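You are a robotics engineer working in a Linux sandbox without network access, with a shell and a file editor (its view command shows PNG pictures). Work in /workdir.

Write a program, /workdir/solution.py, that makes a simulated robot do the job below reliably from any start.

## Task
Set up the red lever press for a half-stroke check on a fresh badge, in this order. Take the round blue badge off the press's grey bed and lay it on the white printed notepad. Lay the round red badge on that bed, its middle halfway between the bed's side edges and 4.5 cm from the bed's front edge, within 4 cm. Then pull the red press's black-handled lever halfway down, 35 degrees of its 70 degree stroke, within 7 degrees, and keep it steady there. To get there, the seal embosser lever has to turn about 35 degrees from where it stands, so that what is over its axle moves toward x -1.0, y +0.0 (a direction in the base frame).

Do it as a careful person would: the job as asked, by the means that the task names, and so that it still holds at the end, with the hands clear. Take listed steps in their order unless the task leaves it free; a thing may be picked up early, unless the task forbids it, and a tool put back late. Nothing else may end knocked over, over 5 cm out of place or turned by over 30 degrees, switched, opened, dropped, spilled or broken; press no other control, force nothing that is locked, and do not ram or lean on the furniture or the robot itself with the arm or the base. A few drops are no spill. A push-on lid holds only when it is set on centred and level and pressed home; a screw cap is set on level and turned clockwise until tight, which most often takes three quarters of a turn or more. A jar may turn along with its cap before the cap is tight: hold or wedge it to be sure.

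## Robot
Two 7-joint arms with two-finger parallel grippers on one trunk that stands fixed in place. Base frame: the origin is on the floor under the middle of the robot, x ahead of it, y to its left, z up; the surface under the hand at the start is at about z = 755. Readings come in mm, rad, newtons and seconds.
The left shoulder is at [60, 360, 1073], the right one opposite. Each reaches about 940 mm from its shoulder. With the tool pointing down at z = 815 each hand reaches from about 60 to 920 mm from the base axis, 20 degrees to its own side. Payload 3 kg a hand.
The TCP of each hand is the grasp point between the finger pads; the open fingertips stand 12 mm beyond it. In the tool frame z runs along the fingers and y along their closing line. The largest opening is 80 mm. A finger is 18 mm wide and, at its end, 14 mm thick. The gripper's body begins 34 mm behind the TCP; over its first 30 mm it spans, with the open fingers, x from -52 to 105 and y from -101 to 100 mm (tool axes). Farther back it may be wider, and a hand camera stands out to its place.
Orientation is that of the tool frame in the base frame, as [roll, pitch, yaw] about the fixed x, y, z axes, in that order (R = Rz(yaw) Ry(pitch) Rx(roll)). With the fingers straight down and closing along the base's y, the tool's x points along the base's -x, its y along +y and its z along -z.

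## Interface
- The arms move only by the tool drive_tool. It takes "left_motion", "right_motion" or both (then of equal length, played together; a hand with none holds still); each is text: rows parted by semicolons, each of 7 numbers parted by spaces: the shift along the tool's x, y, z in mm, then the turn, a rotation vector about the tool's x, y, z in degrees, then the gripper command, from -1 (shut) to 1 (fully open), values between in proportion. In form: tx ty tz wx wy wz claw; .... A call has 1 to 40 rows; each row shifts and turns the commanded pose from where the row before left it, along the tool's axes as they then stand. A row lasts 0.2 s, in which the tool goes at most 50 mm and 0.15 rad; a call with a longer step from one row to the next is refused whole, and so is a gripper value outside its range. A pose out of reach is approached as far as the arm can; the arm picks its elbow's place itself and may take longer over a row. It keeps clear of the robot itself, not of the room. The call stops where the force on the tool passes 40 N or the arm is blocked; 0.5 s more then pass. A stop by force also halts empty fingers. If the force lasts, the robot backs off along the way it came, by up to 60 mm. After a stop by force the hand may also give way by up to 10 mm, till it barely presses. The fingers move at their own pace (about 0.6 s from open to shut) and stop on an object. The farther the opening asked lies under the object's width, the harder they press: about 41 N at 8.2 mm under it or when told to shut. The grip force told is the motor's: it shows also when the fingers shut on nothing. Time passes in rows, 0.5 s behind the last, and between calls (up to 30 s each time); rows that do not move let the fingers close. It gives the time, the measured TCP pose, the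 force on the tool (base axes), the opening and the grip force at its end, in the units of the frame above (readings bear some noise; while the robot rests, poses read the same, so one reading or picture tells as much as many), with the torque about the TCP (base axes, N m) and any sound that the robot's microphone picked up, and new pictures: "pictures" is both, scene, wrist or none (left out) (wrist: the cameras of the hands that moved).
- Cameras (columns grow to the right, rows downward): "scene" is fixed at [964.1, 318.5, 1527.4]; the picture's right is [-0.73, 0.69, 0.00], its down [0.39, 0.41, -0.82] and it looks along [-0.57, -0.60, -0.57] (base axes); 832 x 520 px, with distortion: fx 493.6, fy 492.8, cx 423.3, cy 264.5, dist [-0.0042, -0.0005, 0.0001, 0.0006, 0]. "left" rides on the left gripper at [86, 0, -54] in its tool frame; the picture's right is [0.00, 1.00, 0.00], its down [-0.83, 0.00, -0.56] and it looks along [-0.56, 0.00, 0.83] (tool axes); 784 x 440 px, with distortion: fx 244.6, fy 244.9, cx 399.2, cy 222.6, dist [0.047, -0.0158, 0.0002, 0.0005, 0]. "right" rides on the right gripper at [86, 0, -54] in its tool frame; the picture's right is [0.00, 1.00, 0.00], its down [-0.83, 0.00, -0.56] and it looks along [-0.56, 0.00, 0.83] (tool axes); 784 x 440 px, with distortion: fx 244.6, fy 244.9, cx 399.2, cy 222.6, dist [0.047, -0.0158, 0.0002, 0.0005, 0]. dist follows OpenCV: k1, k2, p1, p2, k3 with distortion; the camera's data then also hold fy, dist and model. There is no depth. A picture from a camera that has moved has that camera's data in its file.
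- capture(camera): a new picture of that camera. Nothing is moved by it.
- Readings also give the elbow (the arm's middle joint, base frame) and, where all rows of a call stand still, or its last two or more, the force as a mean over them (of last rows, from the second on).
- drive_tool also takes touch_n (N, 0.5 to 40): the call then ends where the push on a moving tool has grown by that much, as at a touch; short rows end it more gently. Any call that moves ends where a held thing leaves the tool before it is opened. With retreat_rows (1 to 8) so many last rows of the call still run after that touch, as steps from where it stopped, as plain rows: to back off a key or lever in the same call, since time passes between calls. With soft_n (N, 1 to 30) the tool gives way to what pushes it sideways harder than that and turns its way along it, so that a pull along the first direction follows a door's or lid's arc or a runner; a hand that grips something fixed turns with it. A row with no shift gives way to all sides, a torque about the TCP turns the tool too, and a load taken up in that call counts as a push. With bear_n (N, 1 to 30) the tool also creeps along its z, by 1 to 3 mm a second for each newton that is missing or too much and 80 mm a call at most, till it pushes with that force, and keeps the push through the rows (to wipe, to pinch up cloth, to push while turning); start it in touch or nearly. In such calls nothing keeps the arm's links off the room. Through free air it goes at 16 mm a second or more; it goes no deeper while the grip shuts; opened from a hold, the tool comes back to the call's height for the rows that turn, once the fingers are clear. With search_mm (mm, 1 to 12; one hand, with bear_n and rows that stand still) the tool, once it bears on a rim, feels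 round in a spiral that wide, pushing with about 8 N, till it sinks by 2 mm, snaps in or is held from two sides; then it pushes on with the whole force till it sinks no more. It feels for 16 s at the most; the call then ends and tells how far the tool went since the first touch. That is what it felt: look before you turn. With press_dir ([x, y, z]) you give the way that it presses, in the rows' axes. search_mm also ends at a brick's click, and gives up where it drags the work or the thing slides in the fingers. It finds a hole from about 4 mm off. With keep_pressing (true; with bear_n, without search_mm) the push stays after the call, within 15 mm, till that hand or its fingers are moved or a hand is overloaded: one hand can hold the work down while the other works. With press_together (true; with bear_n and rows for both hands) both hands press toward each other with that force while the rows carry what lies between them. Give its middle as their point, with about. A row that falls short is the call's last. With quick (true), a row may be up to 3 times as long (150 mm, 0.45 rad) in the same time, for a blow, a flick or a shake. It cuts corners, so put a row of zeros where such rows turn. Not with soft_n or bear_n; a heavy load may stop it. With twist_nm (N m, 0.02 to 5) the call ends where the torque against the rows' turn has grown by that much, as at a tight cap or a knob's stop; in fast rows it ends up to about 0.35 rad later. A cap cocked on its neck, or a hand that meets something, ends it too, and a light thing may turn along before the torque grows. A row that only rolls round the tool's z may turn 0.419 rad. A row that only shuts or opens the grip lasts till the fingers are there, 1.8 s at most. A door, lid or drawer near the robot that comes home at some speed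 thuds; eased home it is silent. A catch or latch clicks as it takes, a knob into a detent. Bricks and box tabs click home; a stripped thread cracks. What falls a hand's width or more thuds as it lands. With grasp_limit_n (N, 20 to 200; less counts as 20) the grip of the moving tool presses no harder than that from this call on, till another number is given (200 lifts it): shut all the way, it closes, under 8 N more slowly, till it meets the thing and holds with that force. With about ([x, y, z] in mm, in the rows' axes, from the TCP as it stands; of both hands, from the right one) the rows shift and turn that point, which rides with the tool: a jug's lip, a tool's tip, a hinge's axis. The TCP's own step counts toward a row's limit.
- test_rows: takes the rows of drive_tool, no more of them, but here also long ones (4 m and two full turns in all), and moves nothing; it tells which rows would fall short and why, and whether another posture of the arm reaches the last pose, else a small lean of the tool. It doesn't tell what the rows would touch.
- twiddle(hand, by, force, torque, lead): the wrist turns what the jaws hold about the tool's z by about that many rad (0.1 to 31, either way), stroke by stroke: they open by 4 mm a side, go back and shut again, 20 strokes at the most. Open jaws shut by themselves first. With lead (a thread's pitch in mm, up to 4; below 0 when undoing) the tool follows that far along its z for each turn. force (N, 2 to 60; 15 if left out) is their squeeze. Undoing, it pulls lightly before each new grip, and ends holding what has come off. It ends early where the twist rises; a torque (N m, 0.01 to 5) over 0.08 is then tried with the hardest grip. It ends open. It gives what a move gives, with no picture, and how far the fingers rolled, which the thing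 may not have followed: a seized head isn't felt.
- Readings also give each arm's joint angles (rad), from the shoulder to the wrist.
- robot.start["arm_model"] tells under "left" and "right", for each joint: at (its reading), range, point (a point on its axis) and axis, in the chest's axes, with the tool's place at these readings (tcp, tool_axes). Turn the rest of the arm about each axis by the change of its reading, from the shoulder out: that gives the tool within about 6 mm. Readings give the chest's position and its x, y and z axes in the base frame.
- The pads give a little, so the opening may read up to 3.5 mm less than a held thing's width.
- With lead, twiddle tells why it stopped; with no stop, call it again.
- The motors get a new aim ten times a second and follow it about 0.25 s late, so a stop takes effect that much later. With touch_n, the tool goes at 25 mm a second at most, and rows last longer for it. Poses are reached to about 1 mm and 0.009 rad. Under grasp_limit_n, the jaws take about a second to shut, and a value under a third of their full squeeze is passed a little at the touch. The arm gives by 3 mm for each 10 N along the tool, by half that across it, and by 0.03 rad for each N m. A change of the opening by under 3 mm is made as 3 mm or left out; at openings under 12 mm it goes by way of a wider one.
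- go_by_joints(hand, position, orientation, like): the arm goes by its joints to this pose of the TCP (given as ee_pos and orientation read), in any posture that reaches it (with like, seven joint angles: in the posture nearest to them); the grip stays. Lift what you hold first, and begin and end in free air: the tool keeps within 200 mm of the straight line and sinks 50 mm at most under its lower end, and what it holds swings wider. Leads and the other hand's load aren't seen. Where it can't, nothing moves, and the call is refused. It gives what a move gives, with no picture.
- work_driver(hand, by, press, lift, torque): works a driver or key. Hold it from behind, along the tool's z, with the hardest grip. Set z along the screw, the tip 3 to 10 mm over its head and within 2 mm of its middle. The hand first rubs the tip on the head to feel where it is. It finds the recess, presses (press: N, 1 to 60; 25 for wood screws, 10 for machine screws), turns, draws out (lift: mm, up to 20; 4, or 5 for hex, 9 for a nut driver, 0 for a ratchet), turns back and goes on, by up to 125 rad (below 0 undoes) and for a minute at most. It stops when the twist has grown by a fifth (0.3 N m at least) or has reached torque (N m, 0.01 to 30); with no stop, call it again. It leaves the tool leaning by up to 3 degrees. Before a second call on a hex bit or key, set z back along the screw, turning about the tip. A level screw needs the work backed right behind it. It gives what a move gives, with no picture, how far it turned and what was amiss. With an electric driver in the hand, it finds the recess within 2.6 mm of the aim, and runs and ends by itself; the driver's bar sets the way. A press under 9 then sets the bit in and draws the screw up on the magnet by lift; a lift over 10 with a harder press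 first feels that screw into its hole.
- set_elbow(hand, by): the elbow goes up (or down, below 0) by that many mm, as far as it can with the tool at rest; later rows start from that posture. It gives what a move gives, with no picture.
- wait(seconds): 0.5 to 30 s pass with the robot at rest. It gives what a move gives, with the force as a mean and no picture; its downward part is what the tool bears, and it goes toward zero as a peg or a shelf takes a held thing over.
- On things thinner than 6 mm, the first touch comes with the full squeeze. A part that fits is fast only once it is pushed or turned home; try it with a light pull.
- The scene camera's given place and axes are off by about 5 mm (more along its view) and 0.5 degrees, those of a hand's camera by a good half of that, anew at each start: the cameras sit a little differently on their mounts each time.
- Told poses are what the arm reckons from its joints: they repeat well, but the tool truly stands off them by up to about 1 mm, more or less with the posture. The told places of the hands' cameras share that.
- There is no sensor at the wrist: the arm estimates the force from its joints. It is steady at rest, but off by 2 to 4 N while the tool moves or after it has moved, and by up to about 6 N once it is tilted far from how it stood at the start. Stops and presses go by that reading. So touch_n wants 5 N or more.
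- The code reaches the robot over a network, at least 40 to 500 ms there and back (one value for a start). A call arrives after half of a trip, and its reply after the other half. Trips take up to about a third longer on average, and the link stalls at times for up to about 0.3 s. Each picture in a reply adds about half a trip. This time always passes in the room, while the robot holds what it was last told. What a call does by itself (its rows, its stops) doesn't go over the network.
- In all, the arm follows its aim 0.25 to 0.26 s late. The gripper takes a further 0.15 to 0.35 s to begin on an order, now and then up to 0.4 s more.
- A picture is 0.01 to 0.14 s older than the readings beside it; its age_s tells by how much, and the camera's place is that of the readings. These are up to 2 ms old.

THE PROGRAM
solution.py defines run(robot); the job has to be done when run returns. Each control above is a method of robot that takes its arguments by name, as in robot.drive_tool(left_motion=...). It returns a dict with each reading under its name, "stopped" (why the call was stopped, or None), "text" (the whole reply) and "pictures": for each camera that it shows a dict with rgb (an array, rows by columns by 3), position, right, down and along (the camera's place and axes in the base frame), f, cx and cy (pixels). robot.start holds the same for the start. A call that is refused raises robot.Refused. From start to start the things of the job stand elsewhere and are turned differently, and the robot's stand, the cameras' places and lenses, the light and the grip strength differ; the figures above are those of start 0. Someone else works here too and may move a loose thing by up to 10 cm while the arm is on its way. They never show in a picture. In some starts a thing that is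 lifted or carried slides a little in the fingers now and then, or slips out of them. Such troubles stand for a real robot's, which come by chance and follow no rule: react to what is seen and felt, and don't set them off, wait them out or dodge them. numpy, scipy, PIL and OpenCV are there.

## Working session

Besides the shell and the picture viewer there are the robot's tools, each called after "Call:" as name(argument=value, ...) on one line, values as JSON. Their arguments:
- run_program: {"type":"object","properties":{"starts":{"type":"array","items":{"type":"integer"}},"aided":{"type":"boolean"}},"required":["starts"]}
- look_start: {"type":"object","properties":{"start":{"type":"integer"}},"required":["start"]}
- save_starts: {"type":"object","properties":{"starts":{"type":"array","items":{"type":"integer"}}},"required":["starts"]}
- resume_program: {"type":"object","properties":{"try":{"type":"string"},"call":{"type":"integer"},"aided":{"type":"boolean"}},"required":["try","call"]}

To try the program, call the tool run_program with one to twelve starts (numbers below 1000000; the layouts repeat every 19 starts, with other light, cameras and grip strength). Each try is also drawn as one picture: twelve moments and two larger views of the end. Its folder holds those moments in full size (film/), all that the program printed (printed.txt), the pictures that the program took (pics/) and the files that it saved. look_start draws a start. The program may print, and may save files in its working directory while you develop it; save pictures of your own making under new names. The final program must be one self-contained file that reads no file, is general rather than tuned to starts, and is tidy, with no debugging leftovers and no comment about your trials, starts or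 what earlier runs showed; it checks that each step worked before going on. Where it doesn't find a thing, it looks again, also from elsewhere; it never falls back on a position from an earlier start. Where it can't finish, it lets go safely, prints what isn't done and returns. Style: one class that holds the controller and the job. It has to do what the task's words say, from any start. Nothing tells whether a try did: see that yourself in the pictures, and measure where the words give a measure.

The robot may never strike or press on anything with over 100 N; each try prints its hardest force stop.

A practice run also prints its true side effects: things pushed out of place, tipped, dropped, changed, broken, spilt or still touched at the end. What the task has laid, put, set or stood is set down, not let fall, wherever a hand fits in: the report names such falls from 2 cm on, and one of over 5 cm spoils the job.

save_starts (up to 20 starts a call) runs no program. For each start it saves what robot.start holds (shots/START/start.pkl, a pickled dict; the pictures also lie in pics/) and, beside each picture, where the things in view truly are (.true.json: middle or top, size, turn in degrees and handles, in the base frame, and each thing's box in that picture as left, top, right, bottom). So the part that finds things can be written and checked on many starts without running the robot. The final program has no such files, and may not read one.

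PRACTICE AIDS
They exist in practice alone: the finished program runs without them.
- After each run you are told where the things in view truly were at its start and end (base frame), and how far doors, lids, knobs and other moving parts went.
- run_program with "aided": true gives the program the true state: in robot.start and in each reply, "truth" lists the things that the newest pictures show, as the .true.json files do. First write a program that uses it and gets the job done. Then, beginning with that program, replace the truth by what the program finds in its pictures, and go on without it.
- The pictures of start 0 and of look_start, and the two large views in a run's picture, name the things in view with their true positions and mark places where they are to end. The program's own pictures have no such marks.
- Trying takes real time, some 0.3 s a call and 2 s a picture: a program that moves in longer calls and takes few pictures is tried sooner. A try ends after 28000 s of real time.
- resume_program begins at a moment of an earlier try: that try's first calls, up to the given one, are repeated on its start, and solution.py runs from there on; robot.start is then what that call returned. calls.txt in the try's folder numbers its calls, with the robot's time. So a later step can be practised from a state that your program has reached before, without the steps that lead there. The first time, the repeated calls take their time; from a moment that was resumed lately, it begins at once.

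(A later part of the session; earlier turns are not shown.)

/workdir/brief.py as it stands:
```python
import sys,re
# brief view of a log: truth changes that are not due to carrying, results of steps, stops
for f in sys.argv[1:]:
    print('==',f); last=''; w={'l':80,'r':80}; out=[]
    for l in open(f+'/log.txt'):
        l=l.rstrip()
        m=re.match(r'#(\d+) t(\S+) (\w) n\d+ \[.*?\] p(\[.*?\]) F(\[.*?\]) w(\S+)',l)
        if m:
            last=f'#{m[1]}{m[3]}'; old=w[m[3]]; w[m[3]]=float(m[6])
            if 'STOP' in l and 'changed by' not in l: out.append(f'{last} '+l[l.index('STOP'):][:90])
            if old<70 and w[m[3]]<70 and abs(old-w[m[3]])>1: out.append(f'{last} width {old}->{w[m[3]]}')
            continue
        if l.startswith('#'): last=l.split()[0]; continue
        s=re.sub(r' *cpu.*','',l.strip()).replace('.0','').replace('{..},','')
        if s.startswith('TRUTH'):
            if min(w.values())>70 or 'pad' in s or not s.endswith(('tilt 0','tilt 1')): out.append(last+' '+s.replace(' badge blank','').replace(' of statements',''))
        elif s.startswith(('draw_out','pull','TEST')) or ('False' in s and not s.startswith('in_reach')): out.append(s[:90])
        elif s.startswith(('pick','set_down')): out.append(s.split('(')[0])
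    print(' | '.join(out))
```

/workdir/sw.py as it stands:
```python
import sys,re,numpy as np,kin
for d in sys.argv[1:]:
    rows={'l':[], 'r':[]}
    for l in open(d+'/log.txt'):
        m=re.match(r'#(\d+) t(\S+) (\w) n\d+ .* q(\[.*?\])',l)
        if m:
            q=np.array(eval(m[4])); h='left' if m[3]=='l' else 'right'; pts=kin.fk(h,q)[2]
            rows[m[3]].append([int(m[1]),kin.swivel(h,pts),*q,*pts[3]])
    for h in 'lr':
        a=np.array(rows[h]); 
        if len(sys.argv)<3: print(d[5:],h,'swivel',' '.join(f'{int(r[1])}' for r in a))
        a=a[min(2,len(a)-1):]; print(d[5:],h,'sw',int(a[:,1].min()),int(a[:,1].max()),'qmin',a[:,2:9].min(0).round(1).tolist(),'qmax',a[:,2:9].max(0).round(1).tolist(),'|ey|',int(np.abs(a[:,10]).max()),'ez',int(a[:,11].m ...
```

```bash
cd /workdir && python3 sw.py runs/010_* | cut -c4-; python3 brief.py runs/010_* | sed 's/#1l TRUTH[^|]*| //g; s/hand would fall short: //g; s/(1 is at the shoulder)//g'
```

```text
_start26 l sw -6 86 qmin [-1.6, -0.6, -0.0, 1.5, -1.8, 0.4, 0.4] qmax [0.5, 1.3, 2.5, 2.7, 0.2, 2.0, 2.0] |ey| 641 ez 1212
_start26 r sw -11 63 qmin [-2.4, -0.8, -0.1, 1.6, -1.6, 0.4, -1.1] qmax [0.2, 1.1, 2.7, 2.8, 0.1, 1.9, 1.6] |ey| 624 ez 1263
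_start28 l sw -26 72 qmin [-1.8, -0.9, -0.1, 1.3, -0.8, -0.1, 0.4] qmax [0.6, 1.1, 2.6, 2.9, 0.4, 1.9, 1.6] |ey| 622 ez 1213
_start28 r sw -22 62 qmin [-2.4, -0.8, 0.0, 1.6, -1.6, 0.6, -2.0] qmax [-0.1, 1.0, 2.7, 2.8, 0.3, 2.0, 1.5] |ey| 652 ez 1216
_start31 l sw 0 102 qmin [-1.4, -0.4, -0.2, 1.5, -1.8, 0.7, 0.1] qmax [0.3, 1.4, 2.5, 2.6, 0.0, 2.2, 1.7] |ey| 647 ez 1166
_start31 r sw -10 62 qmin [-2.4, -0.8, -0.2, 1.6, -1.6, 0.5, -1.1] qmax [0.2, 1.0, 2.7, 2.8, 0.1, 1.9, 1.6] |ey| 613 ez 1258
_start33 l sw 1 96 qmin [-1.5, -0.4, -0.2, 1.3, -1.8, 0.7, 0.2] qmax [0.4, 1.4, 2.5, 2.6, 0.0, 2.1, 1.6] |ey| 647 ez 1154
_start33 r sw -8 93 qmin [-1.9, -0.7, -0.1, 1.3, -2.2, 0.7, -0.8] qmax [0.2, 1.3, 2.4, 2.8, 0.1, 2.2, 2.1] |ey| 651 ez 1159
_start35 l sw -14 96 qmin [-1.5, -0.5, 0.3, 1.5, -1.4, 0.8, -0.9] qmax [0.5, 1.4, 2.5, 2.5, 0.3, 2.1, 1.7] |ey| 647 ez 1158
_start35 r sw -24 75 qmin [-1.3, -1.1, -1.5, 1.6, -1.6, 0.0, -0.9] qmax [2.0, 0.7, 2.0, 2.9, 0.3, 2.0, 2.1] |ey| 605 ez 1264
_start39 l sw -7 94 qmin [-1.5, -0.4, 0.1, 1.1, -1.7, 0.6, 0.2] qmax [0.6, 1.3, 2.5, 2.7, 0.2, 2.1, 1.5] |ey| 647 ez 1143
_start39 r sw -54 50 qmin [-1.3, -0.6, -2.6, 1.4, -1.6, 0.3, -1.4] qmax [2.6, 1.0, 1.9, 2.7, 0.9, 1.8, 2.1] |ey| 537 ez 1256
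_start41 l sw -7 104 qmin [-1.5, -0.8, -0.1, 1.4, -1.8, 1.1, -0.9] qmax [0.4, 1.4, 2.5, 2.8, 0.2, 2.2, 1.7] |ey| 665 ez 1090
_start41 r sw -13 94 qmin [-2.0, -0.7, -0.1, 1.5, -2.3, 0.6, -0.8] qmax [0.2, 1.3, 2.5, 2.7, 0.2, 2.2, 2.0] |ey| 666 ez 1147
_start49 l sw 19 19 qmin [0.5, -0.8, -0.3, 2.3, -0.2, 1.6, 0.3] qmax [0.5, -0.8, -0.3, 2.3, -0.2, 1.6, 0.3] |ey| 453 ez 1355
_start49 r sw -23 92 qmin [-1.5, -0.8, -0.1, 2.0, -2.5, 0.5, -0.2] qmax [0.1, 1.6, 2.2, 3.0, 0.3, 1.8, 2.1] |ey| 671 ez 1058
== runs/010_start26
pick | set_down | pick | set_down | pull(right,00) -> True
== runs/010_start28
pick | set_down | #58l TRUTH red [367, 96, 759] tilt 0 | #60l TRUTH red [368, 56, 759] tilt 0 | pick | #77l TRUTH red [496, -198, 799] tilt 0 | set_down | pull(right,-0.75) -> True
== runs/010_start31
pick | set_down | pick | set_down | pull(right,-0.25) -> True
== runs/010_start33
#25r TRUTH blue [594, -132, 799] tilt 0 | #26 TRUTH blue [602, -130, 799] tilt 0 | #27r TRUTH blue [629, -120, 799] tilt 0 | #36r TRUTH blue [545, -118, 800] tilt 2 | #37r TRUTH blue [545, -119, 799] tilt 0 | draw_out(right,[632.1, -118.7, 795]) -> None | pick | set_down | pick | set_down | pull(right,-0.75) -> True
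== runs/010_start35
pick | set_down | TEST left row 2, 3, 4, 5, 6 (row 2: joint 3, 7 at its end (1 is at  | TEST left row 2, 3, 4, 5, 6 (row 2: joint 3, 7 at its end (1 is at  | TEST left row 2, 3, 4, 5, 6, 7 (row 2: joint 3, 7 at its end (1 is  | TEST left row 2, 3, 4, 5, 6, 7, 8 (row 2: joint 3, 7 at its end (1  | TEST left row 2, 3, 4, 5, 6, 7 (row 2: joint 3, 7 at its end (1 is  | TEST left row 2, 3, 4, 5, 6, 7, 8 (row 2: joint 3, 7 at its end (1  | TEST left row 2, 3, 4, 5, 6 (row 2: joint 3, 7 at its end (1 is at  | pick | set_down | pull(right,-0.25) -> True
== runs/010_start39
pick | set_down | pick | #70l TRUTH red [548, -199, 799] tilt 0 | set_down | pull(right,-1.50) -> True
== runs/010_start41
#25r TRUTH blue [501, -147, 799] tilt 0 | #26 TRUTH blue [544, -122, 799] tilt 0 | #36r TRUTH blue [497, -121, 799] tilt 0 | #37r TRUTH blue [497, -122, 799] tilt 0 | draw_out(right,[544.7, -121.2, 795]) -> None | pick | set_down | pick | #83l TRUTH red [498, -151, 809] tilt 2 | #84l TRUTH red [500, -150, 811] tilt 2 | #85l TRUTH red [500, -149, 802] tilt 2 | set_down | pull(right,-0.25) -> True
== runs/010_start49
#25r TRUTH blue [452, -151, 799] tilt 0 | #26 TRUTH blue [497, -154, 799] tilt 0 | #27r TRUTH blue [528, -156, 799] tilt 0 | #36r TRUTH blue [524, -156, 799] tilt 0 | draw_out(right,[525.2, -155.8, 795]) -> None | pick(right,blue) -> False
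```

```bash
cd /workdir && grep "^#.* r n" runs/010_start49/log.txt | sed 's/F\[[^]]*\]//; s/STOP stopped in//' | cut -c1-175 | sed -n '10,40p'
```

```text
#23 t34.2 r n10 [] p[408.2, -149.6, 934.5]  w80.0 q[-1.44, 0.61, 1.91, 2.73, -1.17, 0.76, 1.41] 
#25 t35.8 r n3 [] p[430.5, -149.4, 852.6]  w80.0 q[-0.94, 0.45, 1.31, 2.64, -1.4, 0.52, 1.6] 
#27 t37.4 r n3 [] p[407.6, -150.3, 934.0]  w80.0 q[-1.46, 0.6, 1.92, 2.73, -1.16, 0.74, 1.41] 
#29 t38.6 r n1 [] p[411.0, -149.0, 934.9]  w80.0 q[-1.45, 0.59, 1.92, 2.72, -1.16, 0.74, 1.41] 
#31 t40.2 r n3 [] p[432.6, -149.8, 852.1]  w80.0 q[-0.93, 0.44, 1.29, 2.63, -1.37, 0.51, 1.56] 
#33 t42.2 r n10 [] p[410.0, -190.9, 878.4]  w80.0 q[-1.41, 0.48, 1.73, 2.83, -2.0, 0.64, 2.07] 
#34 t48.2 r n27 ['touch_n'] p[498.0, -207.1, 823.9]  w80.0 q[-1.18, 1.09, 1.28, 2.66, -2.44, 1.06, 1.87] 
#35 t52.0 r n19 ['touch_n'] p[497.7, -206.8, 817.9]  w80.0 q[-1.16, 1.09, 1.26, 2.65, -2.44, 1.07, 1.88]  row 16 (right hand): the force on the tool changed by as much as was 
#36 t56.9 r n21 ['bear_n', 'press_dir'] p[417.2, -206.6, 809.8]  w80.0 q[-1.22, 1.05, 1.27, 2.86, -2.52, 1.18, 2.02] 
#37 t59.7 r n7 [] p[402.2, -205.7, 881.9]  w80.0 q[-1.52, 1.57, 1.39, 3.02, -2.48, 1.52, 1.53] 
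#38 t60.6 r n6 [] p[402.2, -205.6, 881.8]  w80.0 q[-1.52, 1.57, 1.39, 3.02, -2.48, 1.52, 1.53] 
#39 t61.5 r n12 [] p[402.2, -205.6, 881.8]  w80.0 q[-1.52, 1.57, 1.39, 3.02, -2.48, 1.52, 1.53] 
#43 t65.4 r n12 [] p[402.2, -205.6, 881.8]  w80.0 q[-1.52, 1.57, 1.39, 3.02, -2.48, 1.52, 1.53] 
#44 t66.3 r n12 [] p[402.2, -205.6, 881.8]  w80.0 q[-1.52, 1.57, 1.39, 3.02, -2.48, 1.52, 1.53] 
#45 t67.2 r n12 [] p[402.2, -205.6, 881.8]  w80.0 q[-1.52, 1.57, 1.39, 3.02, -2.48, 1.52, 1.53] 
#46 t68.0 r n12 [] p[402.2, -205.6, 881.8]  w80.0 q[-1.52, 1.57, 1.39, 3.02, -2.48, 1.52, 1.53] 
#47 t68.9 r n12 [] p[402.2, -205.6, 881.8]  w80.0 q[-1.52, 1.57, 1.39, 3.02, -2.48, 1.52, 1.53] 
```

```bash
cd /workdir && wc -l core.py && cat core.py
```

```text
828 core.py
"""Swap the badge on the red lever press and set its lever to half stroke.

Lengths are in mm and angles in degrees. A hand pose is (x, y, z, yaw, lean): the TCP in the base
frame, the turn about the vertical, and how far the fingers point forward from straight down.
The press's frame stands on the table under the middle of the bed's front edge, x toward the column.
"""
import contextlib
import itertools

import cv2
import numpy as np
from scipy import optimize
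from scipy.spatial.transform import Rotation

TABLE = 755.0
TRAVEL_Z = TABLE + 450.0
WORK_CENTRE, WORK_REACH = np.array([520.0, -120.0, TABLE]), 480.0

BADGE_RADIUS, BADGE_FACE, BADGE_THICK = 29.0, 27.0, 8.0
PAD_SIZE, PAD_THICK = (140.0, 100.0), 6.0
PAD = ((-70, 70), (-50, 50), (0, PAD_THICK))

BED_HEIGHT = 40.0
BED = ((0, 154), (-60, 60), (BED_HEIGHT, BED_HEIGHT))
PRESS_BASE = ((-2, 232), (-61, 61), (3, 39))
PRESS_COLUMN = ((156, 218), (-34.5, 34.5), (39, 130))
PRESS_HEAD = ((90, 206), (-34.5, 34.5), (97, 166))
PRESS_LABEL = ((90, 90), (-28, 28), (125, 146))
UPRIGHT_LEVER = ((130, 160), (-70, -35), (114, 380))
BADGE_SEAT = np.array([44.0, 0.0, BED_HEIGHT])
PIVOT = np.array([145.0, -54.0, 129.0])
HANDLE_SPAN, HANDLE_GRIP, HANDLE_WIDTH = (150.0, 250.0), 230.0, 25.0
HALF_STROKE = 35.0

# Boxes in the tool frame: open fingers, body, front block, camera, wrist.
HAND = np.array([((-9, 9), (40, 55), (-8, 12)), ((-9, 9), (-55, -40), (-8, 12)),
                 ((-10, 10), (40, 66), (-36, -8)), ((-10, 10), (-66, -40), (-36, -8)),
                 ((-23, 23), (-101, 101), (-150, -36)), ((-52, -20), (-18, 18), (-80, -34)),
                 ((20, 111), (-14, 14), (-110, -47)), ((-52, 52), (-52, 52), (-270, -100))], float)
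FINGER_TIP, FINGER_HALF_WIDTH = 12.0, 9.0
FINGERS_DOWN = np.diag([-1.0, 1.0, -1.0])
OPEN, SHUT = 1.0, -1.0
OTHER = {"left": "right", "right": "left"}
ELBOW_OUT = [-1.5, 0.95, 1.85, 2.0, -0.85, 1.7, 0.6]   # joint angles that keep the wrist well bent low over the table

GRASP_LEAN = 15.0    # keeps the hand's front block off the press's head
GRASP_DEPTH = 50.0   # deepest place on the bed where the hand still fits over a badge
DRAG_LEAN, DRAG_DEPTH = 42.0, 96.0
LOOKOUT = 130.0      # from this far above a spot the hand's camera shows all around it
CARRY_Z = TABLE + BED_HEIGHT + 12.0
LANE, GATE = -45.0, 125.0   # this far before the bed, or beside its middle, the hand may begin to turn
WRIST, WRIST_ROOM = 207.0, 335.0   # the wrist lies so far behind the TCP, and needs such room from the shoulder
YAWS = np.arange(-135.0, 136.0, 15.0)
TOUCH_N = 6.0


# ---------------------------------------------------------------- geometry

def turned(axis, degrees):
    return Rotation.from_euler(axis, degrees, degrees=True).as_matrix()


def tool_axes(pose):
    return turned("z", pose[3]) @ turned("y", -pose[4]) @ FINGERS_DOWN


def backed_off(pose, distance):
    """The pose drawn back along the fingers."""
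    return pose - np.r_[tool_axes(pose)[:, 2] * distance, 0.0, 0.0]


def at_height(pose, z):
    return np.r_[pose[:2], z, pose[3:]]


def grasp_pose(spot, yaw):
    """The pose whose fingertips stand either side of a spot and just touch the surface there."""
    axes = tool_axes([0, 0, 0, yaw, GRASP_LEAN])
    lowest = axes @ [FINGER_HALF_WIDTH, 0.0, FINGER_TIP]
    return np.r_[spot[:2] - axes[:2, 2] * FINGER_TIP, spot[2] - lowest[2], yaw, GRASP_LEAN]


def between(poses, step, turn_step, ease=False):
    """Poses along straight legs through the given ones, the first left out."""
    path = []
    for start, end in zip(poses, poses[1:]):
        span = max(np.linalg.norm((end - start)[:3]) / step, np.linalg.norm((end - start)[3:]) / turn_step)
        shares = np.linspace(0, 1, max(1, int(np.ceil(span * (1.5 if ease else 1.0)))) + 1)[1:]
        path += [start + (end - start) * (s * s * (3 - 2 * s) if ease else s) for s in shares]
    return path


def corners(box):
    return np.array([(x, y, z) for x in box[0] for y in box[1] for z in box[2]], float)


def box_surface(box, step=8.0):
    ticks = [np.linspace(low, high, int((high - low) / step) + 2) for low, high in box]
    points = np.stack(np.meshgrid(*ticks), -1).reshape(-1, 3)
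    return np.unique(points[(points[:, :, None] == np.array(box)).any((1, 2))], axis=0)


PRESS_POINTS = np.vstack([box_surface(box) for box in (PRESS_BASE, PRESS_COLUMN, PRESS_HEAD, UPRIGHT_LEVER)])


def from_frame(frame, points):
    """Base-frame places of points given in a frame (x, y, turn) that stands on the table."""
    return np.asarray(points, float) @ turned("z", frame[2]).T + [frame[0], frame[1], TABLE]


def to_frame(frame, points):
    return (np.asarray(points, float) - [frame[0], frame[1], TABLE]) @ turned("z", frame[2])


def over(box, points, margin=0.0):
    """Whether points lie within a box's footprint, grown by a margin."""
    limits = np.array(box[:2], float)
    return ((points[..., :2] > limits[:, 0] - margin) & (points[..., :2] < limits[:, 1] + margin)).all(-1)


def clearance(poses, points):
    """Least distance between the hand at any of the poses and the points; below 0 where they meet."""
    middles, halves, least = HAND.mean(2), np.ptp(HAND, axis=2) / 2, np.inf
    for pose in poses:
        local = (points - pose[:3]) @ tool_axes(pose)
        local = local[(np.abs(local[:, :2]) < 150).all(1)]
        if len(local):
            gaps = np.abs(local[:, None] - middles) - halves
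            least = min(least, (np.linalg.norm(gaps.clip(0), axis=-1) + gaps.max(-1).clip(None, 0)).min())
    return least


# ---------------------------------------------------------------- vision

def prepare(pic, on_hand):
    """A picture with its colour cast taken out and the hand's own fingers masked."""
    rgb = np.asarray(pic["rgb"], np.float32)[..., :3]
    greys = rgb[::4, ::4].reshape(-1, 3)
    greys = greys[(greys.min(1) > 35) & (greys.max(1) < 245) & (greys.min(1) > 0.6 * greys.max(1))]
    cast = np.median(greys / greys.mean(1, keepdims=True), 0) if len(greys) > 200 else np.ones(3)
    clear = np.ones(rgb.shape[:2], np.uint8)
    if on_hand:
        rows, cols = np.indices(clear.shape)
        side, low = np.abs(cols - pic["cx"]) / pic["f"], (rows - pic["cy"]) / pic["f"]
        clear[(low > 0.22) & (side > 0.34) & (side < 0.65 + 1.3 * (low - 0.22))] = 0
        clear[low > 0.68] = 0
    return dict(pic, position=np.asarray(pic["position"], float), colour=(rgb / cast).astype(np.float32), clear=clear)


def project(pic, points):
    """Pixels of base-frame points; NaN for points outside the lens's field."""
    rel = np.asarray(points, float) - pic["position"]
    depth = rel @ np.asarray(pic["along"], float)
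    depth = np.where(depth > 5.0, depth, np.nan)
    x = rel @ np.asarray(pic["right"], float) / depth
    y = rel @ np.asarray(pic["down"], float) / depth
    k1, k2, p1, p2, k3 = pic.get("dist", np.zeros(5))
    r2 = x * x + y * y
    gain = np.where(r2 < 3.6, 1 + r2 * (k1 + r2 * (k2 + r2 * k3)), np.nan)
    u = x * gain + 2 * p1 * x * y + p2 * (r2 + 2 * x * x)
    v = y * gain + p1 * (r2 + 2 * y * y) + 2 * p2 * x * y
    return np.stack([pic["f"] * u + pic["cx"], pic.get("fy", pic["f"]) * v + pic["cy"]], -1)


def sample(pic, points):
    """Colours at a 2-D array of points, and which of them the picture shows."""
    uv = np.nan_to_num(project(pic, points), nan=-9.0).astype(np.float32)
    colours = cv2.remap(pic["colour"], uv, None, cv2.INTER_LINEAR, borderMode=cv2.BORDER_REPLICATE)
    return colours, cv2.remap(pic["clear"], uv, None, cv2.INTER_NEAREST) > 0


def level_grid(centre, z, half, step):
    """Points of a level square; rows run along x and columns along y."""
    ticks = np.arange(-round(half / step), round(half / step) + 1) * step
    x, y = np.meshgrid(centre[0] + ticks, centre[1] + ticks, indexing="ij")
    return np.stack([x, y, np.full_like(x, z)], -1)


def tint(colours, name):
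    """How red or blue colours are: about 0 for grey, up to 1 for the pure colour."""
    red, green, blue = colours[..., 0], colours[..., 1], colours[..., 2]
    if name == "blue":
        return np.clip((blue - (red + green) / 2) / (blue + 12.0), 0.0, 1.0)
    not_yellow = np.clip(2.0 - 5.0 * (green - blue) / (red - blue + 8.0).clip(8.0), 0.0, 1.0)
    return np.clip((red - np.maximum(green, blue)) / (red + 12.0), 0.0, 1.0) * not_yellow


def camera_shift(views):
    """How far a hand's camera sits off its told place (tool axes), from the seams between the open
    white fingers and their dark pads. Each view is (picture, TCP, tool axes)."""
    seam = np.vstack([np.linspace((9, 49.2, 10), (9, 48.7, -4.4), 8), np.linspace((7, 48.7, -5.4), (-7, 48.7, -5.4), 8)])
    seam = np.vstack([seam, seam * [1, -1, 1]])
    outward = np.sign(seam * [0, 1, 0])
    shift = np.zeros(3)
    for step, count in ((1.5, 9), (0.3, 6)):
        ticks = np.arange(-count, count + 1) * step
        shifts = shift + np.stack(np.meshgrid(ticks, ticks, ticks), -1).reshape(-1, 3)
        contrasts = []
        for pic, place, axes in views:
            shell, pad = (sample(pic, place + (seam + side * outward - shifts[:, None]) @ axes.T)[0].mean(-1)
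                          for side in (0.5 + 0.6 * step, -0.5 - 0.6 * step))
            contrasts.append(np.tanh((shell - pad) / 120.0))
        edges = np.min(contrasts, 0).reshape(len(shifts), 2, 2, -1).mean(-1)
        score = edges.mean((1, 2)) + edges[:, :, 0].min(1) - (shifts ** 2).sum(1) / 1500.0
        shift = shifts[score.argmax()]
    return shift if score.max() > 0.5 else np.zeros(3)


def fit_badge(pic, name, centre):
    """Fit a level circle to the edge between a badge's face and its white rim: (centre, quality)."""
    angles = np.linspace(0, 2 * np.pi, 48, endpoint=False)
    spokes = np.stack([np.cos(angles), np.sin(angles), 0 * angles], -1)
    radii = np.arange(12.0, 42.0, 0.5)
    centre = np.array(centre, float)
    for _ in range(3):
        colours, seen = sample(pic, centre + spokes[:, None] * radii[:, None])
        strength = tint(colours, name)
        face = np.percentile(strength[:, radii < 22], 75)
        falls = (strength[:, :-1] > 0.62 * face) & (strength[:, 1:] <= 0.62 * face) & seen[:, 1:] & (radii[1:] > 18)
        found = falls.any(1)
        if face < 0.2 or found.sum() < 20:
            return centre, 0.0
        edge = centre[:2] + spokes[found, :2] * (radii[falls.argmax(1)][found, None] + 0.25)
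        fit = optimize.least_squares(lambda c: np.linalg.norm(edge - c[:2], axis=1) - c[2],
                                     [*centre[:2], BADGE_FACE], loss="cauchy", f_scale=0.8)
        centre[:2] = fit.x[:2]
    slack = 0.9 + np.linalg.norm(centre - pic["position"]) / pic["f"] / 3
    roundness = np.sum(np.abs(fit.fun) < slack) / len(angles)
    return centre, roundness * np.exp(-((fit.x[2] - BADGE_FACE) / 5.0) ** 2)


def badge_fits(pic, name, near, z, reach):
    """Circle fits to the badge-sized patches of that colour at height z."""
    step = 2.0
    grid = level_grid(near, z, reach + 40, step)
    colours, seen = sample(pic, grid)
    distance = np.linalg.norm(level_grid((0, 0), 0, 36, step), axis=-1)
    face, rim = (distance > 10) & (distance < 23), (distance > 27) & (distance < 34)
    match = cv2.filter2D(tint(colours, name) * seen, -1, (face / face.sum() - rim / rim.sum()).astype(np.float32))
    peaks = np.argwhere((match > 0.08) & (match == cv2.dilate(match, np.ones((15, 15)))))
    return [fit_badge(pic, name, grid[row, col]) for row, col in sorted(peaks, key=lambda p: -match[tuple(p)])[:8]]


def fit_pad(pic, near, reach):
    """The best pale rectangle of the notepad's size on the table: ((x, y, turn), quality)."""
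    step = 2.0
    grid = level_grid(near, TABLE + PAD_THICK, reach + 100, step)
    colours, seen = sample(pic, grid)
    light = cv2.GaussianBlur(np.log(colours.mean(-1) + 10.0), (0, 0), 0.7)
    grey = (colours.min(-1) + 5.0) / (colours.max(-1) + 5.0) > 0.68
    layers = np.dstack([light, seen, grey]).astype(np.float32)
    size, (long, short) = len(grid), (round(side / 2 / step) for side in PAD_SIZE)
    best = None, -np.inf
    for turn in np.arange(0.0, 180.0, 3.0):
        warp = cv2.getRotationMatrix2D(((size - 1) / 2,) * 2, -turn, 1.0)
        light, seen, grey = cv2.split(cv2.warpAffine(layers, warp, (size, size)))
        sides, shown = [], []
        for axis, offset, window in ((0, long, (2 * short - 5, 1)), (1, short, (1, 2 * long - 5))):
            valid = ((np.roll(seen, 2, axis) > 0.99) & (np.roll(seen, -2, axis) > 0.99)).astype(np.float32)
            wide, narrow = (np.roll(light, -gap, axis) - np.roll(light, gap, axis) for gap in (2, 1))
            share = cv2.blur(valid, window)
            for sign in (1, -1):
                edge = 0.75 * np.clip(sign * wide / 0.15, -0.5, 1.0) + 0.25 * np.tanh(sign * narrow / 0.25)
                sides.append(np.roll((cv2.blur(edge * valid, window) + 0.04) / (share + 0.1), sign * offset, axis))
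                shown.append(np.roll(share, sign * offset, axis))
        inside = (2 * short - 6, 2 * long - 6)
        pale = np.minimum(1.0, 1.3 * cv2.blur(grey * seen, inside) / (cv2.blur(seen, inside) + 1e-3))
        score = (np.mean(sides, 0) + np.min(sides, 0)) / 2 * (np.mean(shown, 0) > 0.5) * pale
        row, col = np.unravel_index(score.argmax(), score.shape)
        if score[row, col] > best[1]:
            x, y = grid[0, 0, :2] + step * (cv2.invertAffineTransform(warp) @ [col, row, 1.0])[::-1]
            best = np.array([x, y, turn]), float(score[row, col])
    return best


def fit_press(pic, guess):
    """Match the outline of the press's red body to a picture: ((x, y, turn), quality)."""
    parts = [(corners(box), red) for box, red in
             ((PRESS_BASE, 1), (BED, 0), (PRESS_COLUMN, 1), (PRESS_HEAD, 1), (PRESS_LABEL, 0))]
    zoom = 2
    redness = cv2.resize(tint(pic["colour"], "red") * pic["clear"], None, fx=zoom, fy=zoom)
    evidence = np.clip((redness - 0.28) / 0.12, -1, 1).astype(np.float32)

    def agreement(press):
        mask = np.zeros(evidence.shape, np.uint8)
        for points, red in parts:
            uv = (project(pic, from_frame(press, points)) + 0.5) * zoom - 0.5
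            uv = uv[np.isfinite(uv).all(1)]
            if len(uv) > 2:
                cv2.fillConvexPoly(mask, cv2.convexHull(np.round(uv * 16).astype(np.int32)), red, shift=4)
        mean = cv2.mean(evidence, mask)[0]
        return mean * cv2.countNonZero(mask), mean

    seeds = [np.add(guess, (dx, dy, turn))
             for dx in range(-80, 21, 20) for dy in (-30, 0, 30) for turn in range(-30, 31, 15)]
    press = max(seeds, key=lambda seed: agreement(seed)[0])
    for size in (8.0, 3.0):
        simplex = press + np.vstack([np.zeros(3), np.diag([size, size, size / 2])])
        press = optimize.minimize(lambda p: -agreement(p)[0], press, method="Nelder-Mead",
                                  options=dict(initial_simplex=simplex, xatol=0.1, fatol=5.0)).x
    return press, agreement(press)[1]


def fit_lever(pic, press):
< truncated lines 307-528 >
...e])

    def find_pad(self, hand):
        self.search(hand, "notepad", self.spot_pad, lambda: self.pad)

    def find_press(self):
        """Find the press by the blue badge on its bed, and measure it from the front."""
        self.find_badge("right", "blue")
        guess = np.r_[self.badge["blue"][:2] - BADGE_SEAT[:2], 0.0]
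        for back, side, height in ((40.0, 0.0, 260.0), (60.0, -40.0, 330.0), (80.0, 30.0, 290.0)):
            self.travel("right", np.r_[from_frame(guess, (-back, side, height)), 0.0, 5.0])
            press, quality = fit_press(self.look("right"), guess)
            if quality > 0.25:
                self.press = press
                return
        raise Unfinished("the red press was not found")

    def map_clutter(self, hand):
        """From an overhead pose, add what stands on the table below to the things to keep clear of."""
        start, pics = self.pose(hand), [self.look(hand)]
        inward = np.sign((360.0 if hand == "left" else -360.0) - start[1]) or 1.0
        for offset in ((0.0, 80.0 * inward), (-70.0, 0.0)):
            self.move(hand, start + np.r_[offset, 0.0, 0.0, 0.0])
            pics.append(self.look(hand))
        points = raised_points(pics, start, 280.0)
        points = points[~over(PRESS_BASE, to_frame(self.press, points), 15.0) & (points[:, 2] > TABLE + 25)]
        self.clutter = np.vstack([self.clutter, points])

    # ------------------------------------------------------------ planning

    def seat(self):
        return from_frame(self.press, BADGE_SEAT)

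    def grasp_poses(self, spot):
        """The poses in which the hand can hold a badge that rests at a spot."""
        return [grasp_pose(spot, yaw) for yaw in ([self.press[2]] if self.at_press(spot) else YAWS)]

    def exits(self, pose, toward):
        """Ways at carrying height from a grasp pose out to where the hand may turn toward another pose."""
        (x, y, _), aim = to_frame(self.press, pose[:3]), to_frame(self.press, toward[:3])
        if self.at_press(pose) and self.at_press(toward):
            options = [[]]
        elif self.at_press(pose):
            options = [[(LANE, y)]] + [[(x, np.sign(aim[1]) * GATE)]] * int(abs(aim[1]) > GATE)
        else:
            aside = y + np.sign(y) * 80.0
            options = [[]] + [[(LANE, y)], [(x, aside), (LANE, aside)], [(x, aside), (0.0, aside)]] * int(x > 0.0)
        z = CARRY_Z + grasp_pose(np.zeros(3), 0.0)[2]
        return [[pose] + [np.r_[from_frame(self.press, (*stop, 0.0))[:2], z, pose[3:]] for stop in [(x, y), *stops]]
                for stops in options]

    def hazard(self, hand, poses, obstacles):
        """How near a way through the poses comes to the press, to obstacles and to the arm's own shoulder."""
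        swept = between(poses, 25.0, 15.0)
        unproven = [pose for pose in swept if abs(pose[3] - self.press[2]) > 2.0 or pose[2] < TABLE + BED_HEIGHT
                    or to_frame(self.press, pose[:3])[0] > GRASP_DEPTH]
        return (2 * max(0.0, 18.0 - clearance(unproven, from_frame(self.press, PRESS_POINTS)))
                + max(0.0, 18.0 - clearance(swept, obstacles))
                + max(0.0, WRIST_ROOM - min(self.wrist_room(hand, pose) for pose in swept)) / 2)

    def plan(self, hand, starts, ends):
        """The best way for a held badge from one of the starts to one of the ends: a list of poses, both included."""
        empty, obstacles = self.claw[hand] == OPEN, self.clutter
        if empty and not self.on_pad(starts[0][:3]):
            obstacles = np.vstack([obstacles, from_frame(self.pad, box_surface(PAD))])
        options = []
        for start, end in itertools.product(starts, ends):
            failures = sum(np.linalg.norm((start - failed)[:3]) < 20 and abs((start - failed + 90)[3] % 180 - 90) < 25
                           for failed in self.failed_grasps)
            for way_out, way_in in itertools.product(self.exits(start, end), self.exits(end, start)):
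                way = way_out + way_in[::-1]
                route = [self.above(hand, start), *way] if empty else [*way, self.above(hand, end)]
                legs = np.diff(way, axis=0)
                effort = np.linalg.norm(legs[:, :3], axis=1).sum() / 60 + np.abs(legs[:, 3]).sum() / 20
                options.append((self.hazard(hand, route, obstacles) + effort + 8 * failures, way, route))
        options.sort(key=lambda option: option[0])
        for _, way, route in options[:20]:
            if self.in_reach(hand, route + [at_height(route[-1], TRAVEL_Z)] * (not empty)):
                return way
        return options[0][1]

    # ------------------------------------------------------------ badges

    def draw_out(self, hand, spot):
        """Slide a badge forward from under the press's head with one fingertip; the hand passes beside the head."""
        x, y, _ = to_frame(self.press, spot)
        side = 1.0 if y >= 0 else -1.0
        attitude = np.r_[self.press[2], DRAG_LEAN]
        tip = tool_axes(np.r_[0, 0, 0, attitude]) @ [FINGER_HALF_WIDTH, -45.0 * side, FINGER_TIP]
        depth = min(x - 5.0, DRAG_DEPTH)

        def finger_at(along, lift):
            point = (along, side * max(abs(y), 12.0), BED_HEIGHT + BADGE_THICK + lift)
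            return np.r_[from_frame(self.press, point) - tip, attitude]

        self.move(hand, finger_at(0.0, 70.0), finger_at(depth - 30.0, 8.0))
        if not self.feel(hand, finger_at(depth, 6.0), step=4.0) and self.feel(hand, finger_at(depth, -5.0)):
            start = self.pose(hand)
            pull = np.r_[turned("z", self.press[2])[:, 0] * (BADGE_SEAT[0] - 4.0 - x), 0.0, 0.0]
            self.follow(hand, between([start, start + pull], 4.0, 2.0), bear_n=8.0,
                        press_dir=(-self.frame(hand)[1][2]).tolist())
        here = self.pose(hand)
        self.move(hand, at_height(here, here[2] + 8.0), finger_at(0.0, 70.0), step=20.0)

    def pick(self, hand, name):
        """Close in on a badge, looking again on the way, and grip it. False where that failed."""
        for _ in range(8):
            spot = self.badge[name]
            buried = self.at_press(spot) and to_frame(self.press, spot)[0] > GRASP_DEPTH
            poses = self.grasp_poses(self.seat() if buried else spot)
            pose = poses[0] if len(poses) == 1 else self.plan(hand, poses, self.grasp_poses(self.seat()))[0]
            lookout = self.above(hand, pose)
            if self.hazard(hand, [self.pose(hand), lookout], self.clutter) > 3.0:
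                self.travel(hand, lookout)
            for stop in (lookout, self.above(hand, pose, 45.0)):
                if not (self.move(hand, stop) and self.spot_badge(self.look(hand), name, spot, 130.0)):
                    return False
                if np.linalg.norm(self.badge[name] - spot) > 8.0:
                    break
            else:
                if not buried:
                    return self.close_on(hand, grasp_pose(self.badge[name], pose[3]))
                self.draw_out(hand, self.badge[name])
            if not (self.move(hand, lookout) and self.spot_badge(self.look(hand), name, spot, 130.0)):
                return False
        return False

    def close_on(self, hand, pose):
        """Feel for the surface with the open fingers and shut them on the badge just above it."""
        if (self.move(hand, at_height(pose, pose[2] + 16.0), step=15.0)
                and not self.feel(hand, at_height(pose, pose[2] + 4.0), step=1.5)):
            self.feel(hand, at_height(pose, pose[2] - 8.0))
        if abs(self.pose(hand)[2] - pose[2]) < 6.5:
            self.move(hand, at_height(pose, self.pose(hand)[2] + 0.8))
            self.grip(hand, SHUT)
        if not self.holds(hand, 2 * BADGE_RADIUS):
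            self.failed_grasps.append(pose)
        return self.holds(hand, 2 * BADGE_RADIUS)

    def carry(self, hand, *poses):
        return self.move(hand, *poses, step=25.0) and self.holds(hand, 2 * BADGE_RADIUS)

    def set_down(self, hand, pose):
        """Lower the held badge till it rests, and let go. False where it was lost before that."""
        if not self.carry(hand, at_height(pose, pose[2] + 12.0)):
            return False
        if not self.feel(hand, at_height(pose, pose[2] + 5.0), step=1.5):
            self.feel(hand, at_height(pose, pose[2] - 8.0))
        rested = self.holds(hand, 2 * BADGE_RADIUS)
        self.grip(hand, OPEN)
        self.move(hand, self.above(hand, self.pose(hand)), step=30.0)
        return rested

    def bring_to_pad(self, hand):
        """Carry the held badge over the notepad, following it if it was moved, and set it down."""
        for _ in range(4):
            aim = self.pad
            *way, pose = self.plan(hand, [self.pose(hand)], self.grasp_poses(np.r_[aim[:2], TABLE + PAD_THICK]))
            if not self.carry(hand, *way[1:]):
                return False
            if not any(self.spot_pad(self.look(camera), aim, 130.0) for camera in (hand, OTHER[hand], "scene")):
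                if not self.carry(hand, self.above(hand, pose)):
                    return False
                self.spot_pad(self.look(hand), aim, 130.0)
            if np.linalg.norm(self.pad[:2] - aim[:2]) < 10.0:
                return self.set_down(hand, pose)
        return False

    def bring_to_bed(self, hand):
        *way, pose = self.plan(hand, [self.pose(hand)], self.grasp_poses(self.seat()))
        return self.carry(hand, *way[1:]) and self.set_down(hand, pose)

    def lies_right(self, pic, name):
        """Whether a picture shows the badge at the place that the job asks for."""
        if name == "blue":
            return (self.spot_pad(pic, self.pad, 120.0) and self.spot_badge(pic, name, self.pad, 130.0)
                    and self.on_pad(self.badge[name], 3.0 - BADGE_RADIUS))
        return self.spot_badge(pic, name, self.seat(), 130.0) and np.linalg.norm(self.badge[name] - self.seat()) < 15.0

    def transfer(self, hand, name, bring):
        """Pick a badge up and bring it to its place, as often as it takes till it is seen to lie there."""
        for _ in range(12):
            self.find_badge(hand, name)
            if self.wrist_room(hand, self.pose(hand)) < 2 * WRIST_ROOM:
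                self.swing_elbow_out(hand)
            if self.pick(hand, name) and bring(hand):
                if self.lies_right(self.look(hand), name):
                    return
                self.travel(hand, self.overhead(self.pose(hand)))
                if self.lies_right(self.look(hand), name):
                    return
            self.let_go(hand)
            self.rise(hand)
            if name == "blue":
                self.find_pad(hand)
        raise Unfinished(f"the {name} badge could not be laid in its place")

    def let_go(self, hand):
        """Open the hand, after lowering a held badge onto whatever is below it."""
        if self.holds(hand, 2 * BADGE_RADIUS):
            self.feel(hand, at_height(self.pose(hand), TABLE), step=3.0)
        if self.claw[hand] != OPEN:
            self.grip(hand, OPEN)

    # ------------------------------------------------------------ lever

    def handle_pose(self, angle):
        """The pose that holds the end of the handle, in line with the lever."""
        return np.r_[from_frame(self.press, PIVOT + HANDLE_GRIP * turned("y", -angle)[:, 2]), self.press[2], angle]

    def lever_angle(self, hand):
        """Measure the lever from high at its side, where the pale table lies behind the handle."""
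        for lookout in ((110.0, -125.0, 535.0), (40.0, -150.0, 500.0), (150.0, -90.0, 500.0)):
            self.travel(hand, np.r_[from_frame(self.press, lookout), self.press[2] + 90.0, -10.0])
            angle, quality = fit_lever(self.look(hand), self.press)
            if quality > 0.4:
                return angle
        raise Unfinished("the lever's handle was not found")

    def pull(self, hand, angle):
        """Grip the handle where it stands and lead it along its arc to half stroke."""
        pose = self.handle_pose(angle)
        self.travel(hand, backed_off(pose, 70.0))
        if self.feel(hand, pose, step=5.0):
            return False
        self.grip(hand, SHUT)
        if not self.holds(hand, HANDLE_WIDTH):
            return False
        arc = np.linspace(angle, HALF_STROKE, int(abs(HALF_STROKE - angle)) + 2)[1:]
        return self.follow(hand, [self.handle_pose(a) for a in arc]) and self.holds(hand, HANDLE_WIDTH)

    def set_lever(self, hand):
        """Pull the lever halfway. If it stays there by itself the hand leaves it; if not, the hand holds it."""
        angle, sprang_back = self.lever_angle(hand), 0
        for _ in range(5):
            pulled = self.pull(hand, angle)
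            if pulled:
                self.wait(4.0)
                if sprang_back >= 2:
                    return
            self.grip(hand, OPEN)
            self.move(hand, backed_off(self.pose(hand), 70.0), step=20.0)
            angle = self.lever_angle(hand)
            if abs(angle - HALF_STROKE) < 3.5:
                self.wait(3.0)
                later, quality = fit_lever(self.look(hand), self.press)
                if quality > 0.3 and abs(later - angle) < 1.5:
                    return
                angle = self.lever_angle(hand)
            sprang_back += pulled
        raise Unfinished("the lever did not stay at half stroke")

    # ------------------------------------------------------------ the whole

    def hand_for(self, spot):
        """The hand on the same side of the press as a spot."""
        return "left" if spot[1] > self.press[1] else "right"

    def work(self):
        for hand in ("left", "right"):
            self.calibrate(hand)
        self.find_press()

        self.find_pad("right")
        hand = self.hand_for(self.pad)
        if hand != "right":
            self.park("right")
            self.find_pad(hand)
        self.map_clutter(hand)
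        self.transfer(hand, "blue", self.bring_to_pad)
        self.park(hand)
        self.todo.pop(0)

        self.find_badge("left", "red")
        hand = self.hand_for(self.badge["red"])
        if hand != "left":
            self.park("left")
            self.find_badge(hand, "red")
        self.map_clutter(hand)
        self.transfer(hand, "red", self.bring_to_bed)
        self.park(hand)
        self.todo.pop(0)

        self.set_lever("right")
        self.todo.pop(0)

    def run(self):
        try:
            self.work()
        except (Unfinished, self.robot.Refused) as trouble:
            print(f"Stopped: {trouble}. Not done: {'; '.join(self.todo)}.")
            for hand in ("left", "right"):
                try:
                    self.let_go(hand)
                    self.rise(hand)
                except self.robot.Refused as refusal:
                    print(f"The {hand} hand could not be drawn back: {refusal}")
        else:
            print("Done: blue badge on the notepad, red badge on the bed, lever at half stroke.")


def run(robot):
    PressJob(robot).run()
```

```bash
cd /workdir && cat shim.py brief.py && ls runs | tail -30
```

```text
_LOG = []
def _wrap():
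    import functools, time
    def fmt(v):
        if isinstance(v, dict): return '{..}'
        if isinstance(v, np.ndarray): return str(np.round(v, 1).tolist()) if v.size < 7 else f'arr{v.shape}'
        if isinstance(v, (float, np.floating)): return f'{v:.2f}'
        if isinstance(v, (list, tuple)): return '(' + ','.join(fmt(x) for x in (v if len(v) < 5 else [v[0], '..', v[-1]])) + ')'
        if callable(v): return 'fn'
        return str(v)
    g = globals()
    for n in ('fit_pad', 'fit_press', 'fit_lever', 'camera_shift'):
        def mk(f, n=n):
            def w(*a, **k):
                t = time.process_time(); r = f(*a, **k); _LOG.append(f'    {n} -> {fmt(r)} cpu {time.process_time()-t:.1f}'); return r
            return w
        g[n] = mk(g[n])
    for n in ('spot_badge', 'plan', 'draw_out', 'pick', 'close_on', 'set_down', 'lies_right', 'pull', 'search', 'in_reach', 'look'):
        def mk(f, n=n):
            def w(self, *a, **k):
                t = time.process_time(); r = f(self, *a, **k)
                extra = fmt(self.badge[a[1]]) if n == 'spot_badge' else ''
                if n == 'plan': a = a[:1]; r_ = ' '.join(str(np.round(p[[0, 1, 3]]).astype(int).tolist()) for p in r)
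                else: r_ = r
                _LOG.append(f'  {n}{fmt(a if n != "in_reach" else a[1][-1])} -> {fmt(r_)} {extra} cpu {time.process_time()-t:.1f}'); return r
            return w
        setattr(PressJob, n, mk(getattr(PressJob, n)))
    class Spy:
        def __init__(s, r): s._r = r; s.start = r.start; s.Refused = r.Refused; s.n = 0; s.T = {}
        def __getattr__(s, n):
            f = getattr(s._r, n)
            def w(**k):
                s.n += 1; r = f(**k)
                if n == 'drive_tool':
                    h = 'left' if 'left_motion' in k else 'right'
                    _LOG.append(f"#{s.n} t{r['clock']} {h[0]} n{k[h+'_motion'].count(';')+1} {[x for x in k if 'motion' not in x]} p{r[h+'_ee_pos']} F{r[h+'_force']} w{r[h+'_gripper_width']} q{np.round(r[h+'_joint angles'],2).tolist()} {'STOP '+r['stopped'][:110] if r['stopped'] else ''}")
                if n == 'go_by_joints':
                    h = k['hand']; _LOG.append(f"#{s.n} t{r['clock']} {h[0]} n0 ['joints'] p{r[h+'_ee_pos']} F{r[h+'_force']} w{r[h+'_gripper_width']} q{np.round(r[h+'_joint angles'],2).tolist()} {'STOP '+r['stopped'][:110] if r['stopped'] else ''}")
                if n == 'test_rows' and 'every row' not in r['text']: _LOG.append('  TEST ' + r['text'][:300])
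                if n == 'capture': _LOG.append(f"#{s.n} capture {k['camera']}")
                for t in r.get('truth') or []:
                    if t['name'] in ('blue badge blank', 'red badge blank', 'pad of statements') and s.T.get(t['name']) != (t['centre'], t['tilt']):
                        s.T[t['name']] = (t['centre'], t['tilt']); _LOG.append(f"  TRUTH {t['name']} {t['centre']} tilt {t['tilt']}")
                return r
            return w
    return Spy
_Spy = _wrap()
def run(robot):
    try:
        PressJob(_Spy(robot)).run()
    finally:
        open('log.txt', 'w').write('\n'.join(_LOG) + '\n')
import sys,re
# brief view of a log: truth changes that are not due to carrying, results of steps, stops
for f in sys.argv[1:]:
    print('==',f); last=''; w={'l':80,'r':80}; out=[]
    for l in open(f+'/log.txt'):
        l=l.rstrip()
        m=re.match(r'#(\d+) t(\S+) (\w) n\d+ \[.*?\] p(\[.*?\]) F(\[.*?\]) w(\S+)',l)
        if m:
            last=f'#{m[1]}{m[3]}'; old=w[m[3]]; w[m[3]]=float(m[6])
            if 'STOP' in l and 'changed by' not in l: out.append(f'{last} '+l[l.index('STOP'):][:90])
            if old<70 and w[m[3]]<70 and abs(old-w[m[3]])>1: out.append(f'{last} width {old}->{w[m[3]]}')
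            continue
        if l.startswith('#'): last=l.split()[0]; continue
        s=re.sub(r' *cpu.*','',l.strip()).replace('.0','').replace('{..},','')
        if s.startswith('TRUTH'):
            if min(w.values())>70 or 'pad' in s or not s.endswith(('tilt 0','tilt 1')): out.append(last+' '+s.replace(' badge blank','').replace(' of statements',''))
        elif s.startswith(('draw_out','pull','TEST')) or ('False' in s and not s.startswith('in_reach')): out.append(s[:90])
        elif s.startswith(('pick','set_down')): out.append(s.split('(')[0])
    print(' | '.join(out))
005_start1
005_start10
005_start11
005_start12
005_start13
005_start2
005_start3
005_start5
005_start6
005_start7
005_start8
005_start9
006_start1
006_start2
007_start15
007_start18
007_start20
007_start22
007_start23
007_start30
008_start20
009_start15
010_start26
010_start28
010_start31
010_start33
010_start35
010_start39
010_start41
010_start49
```

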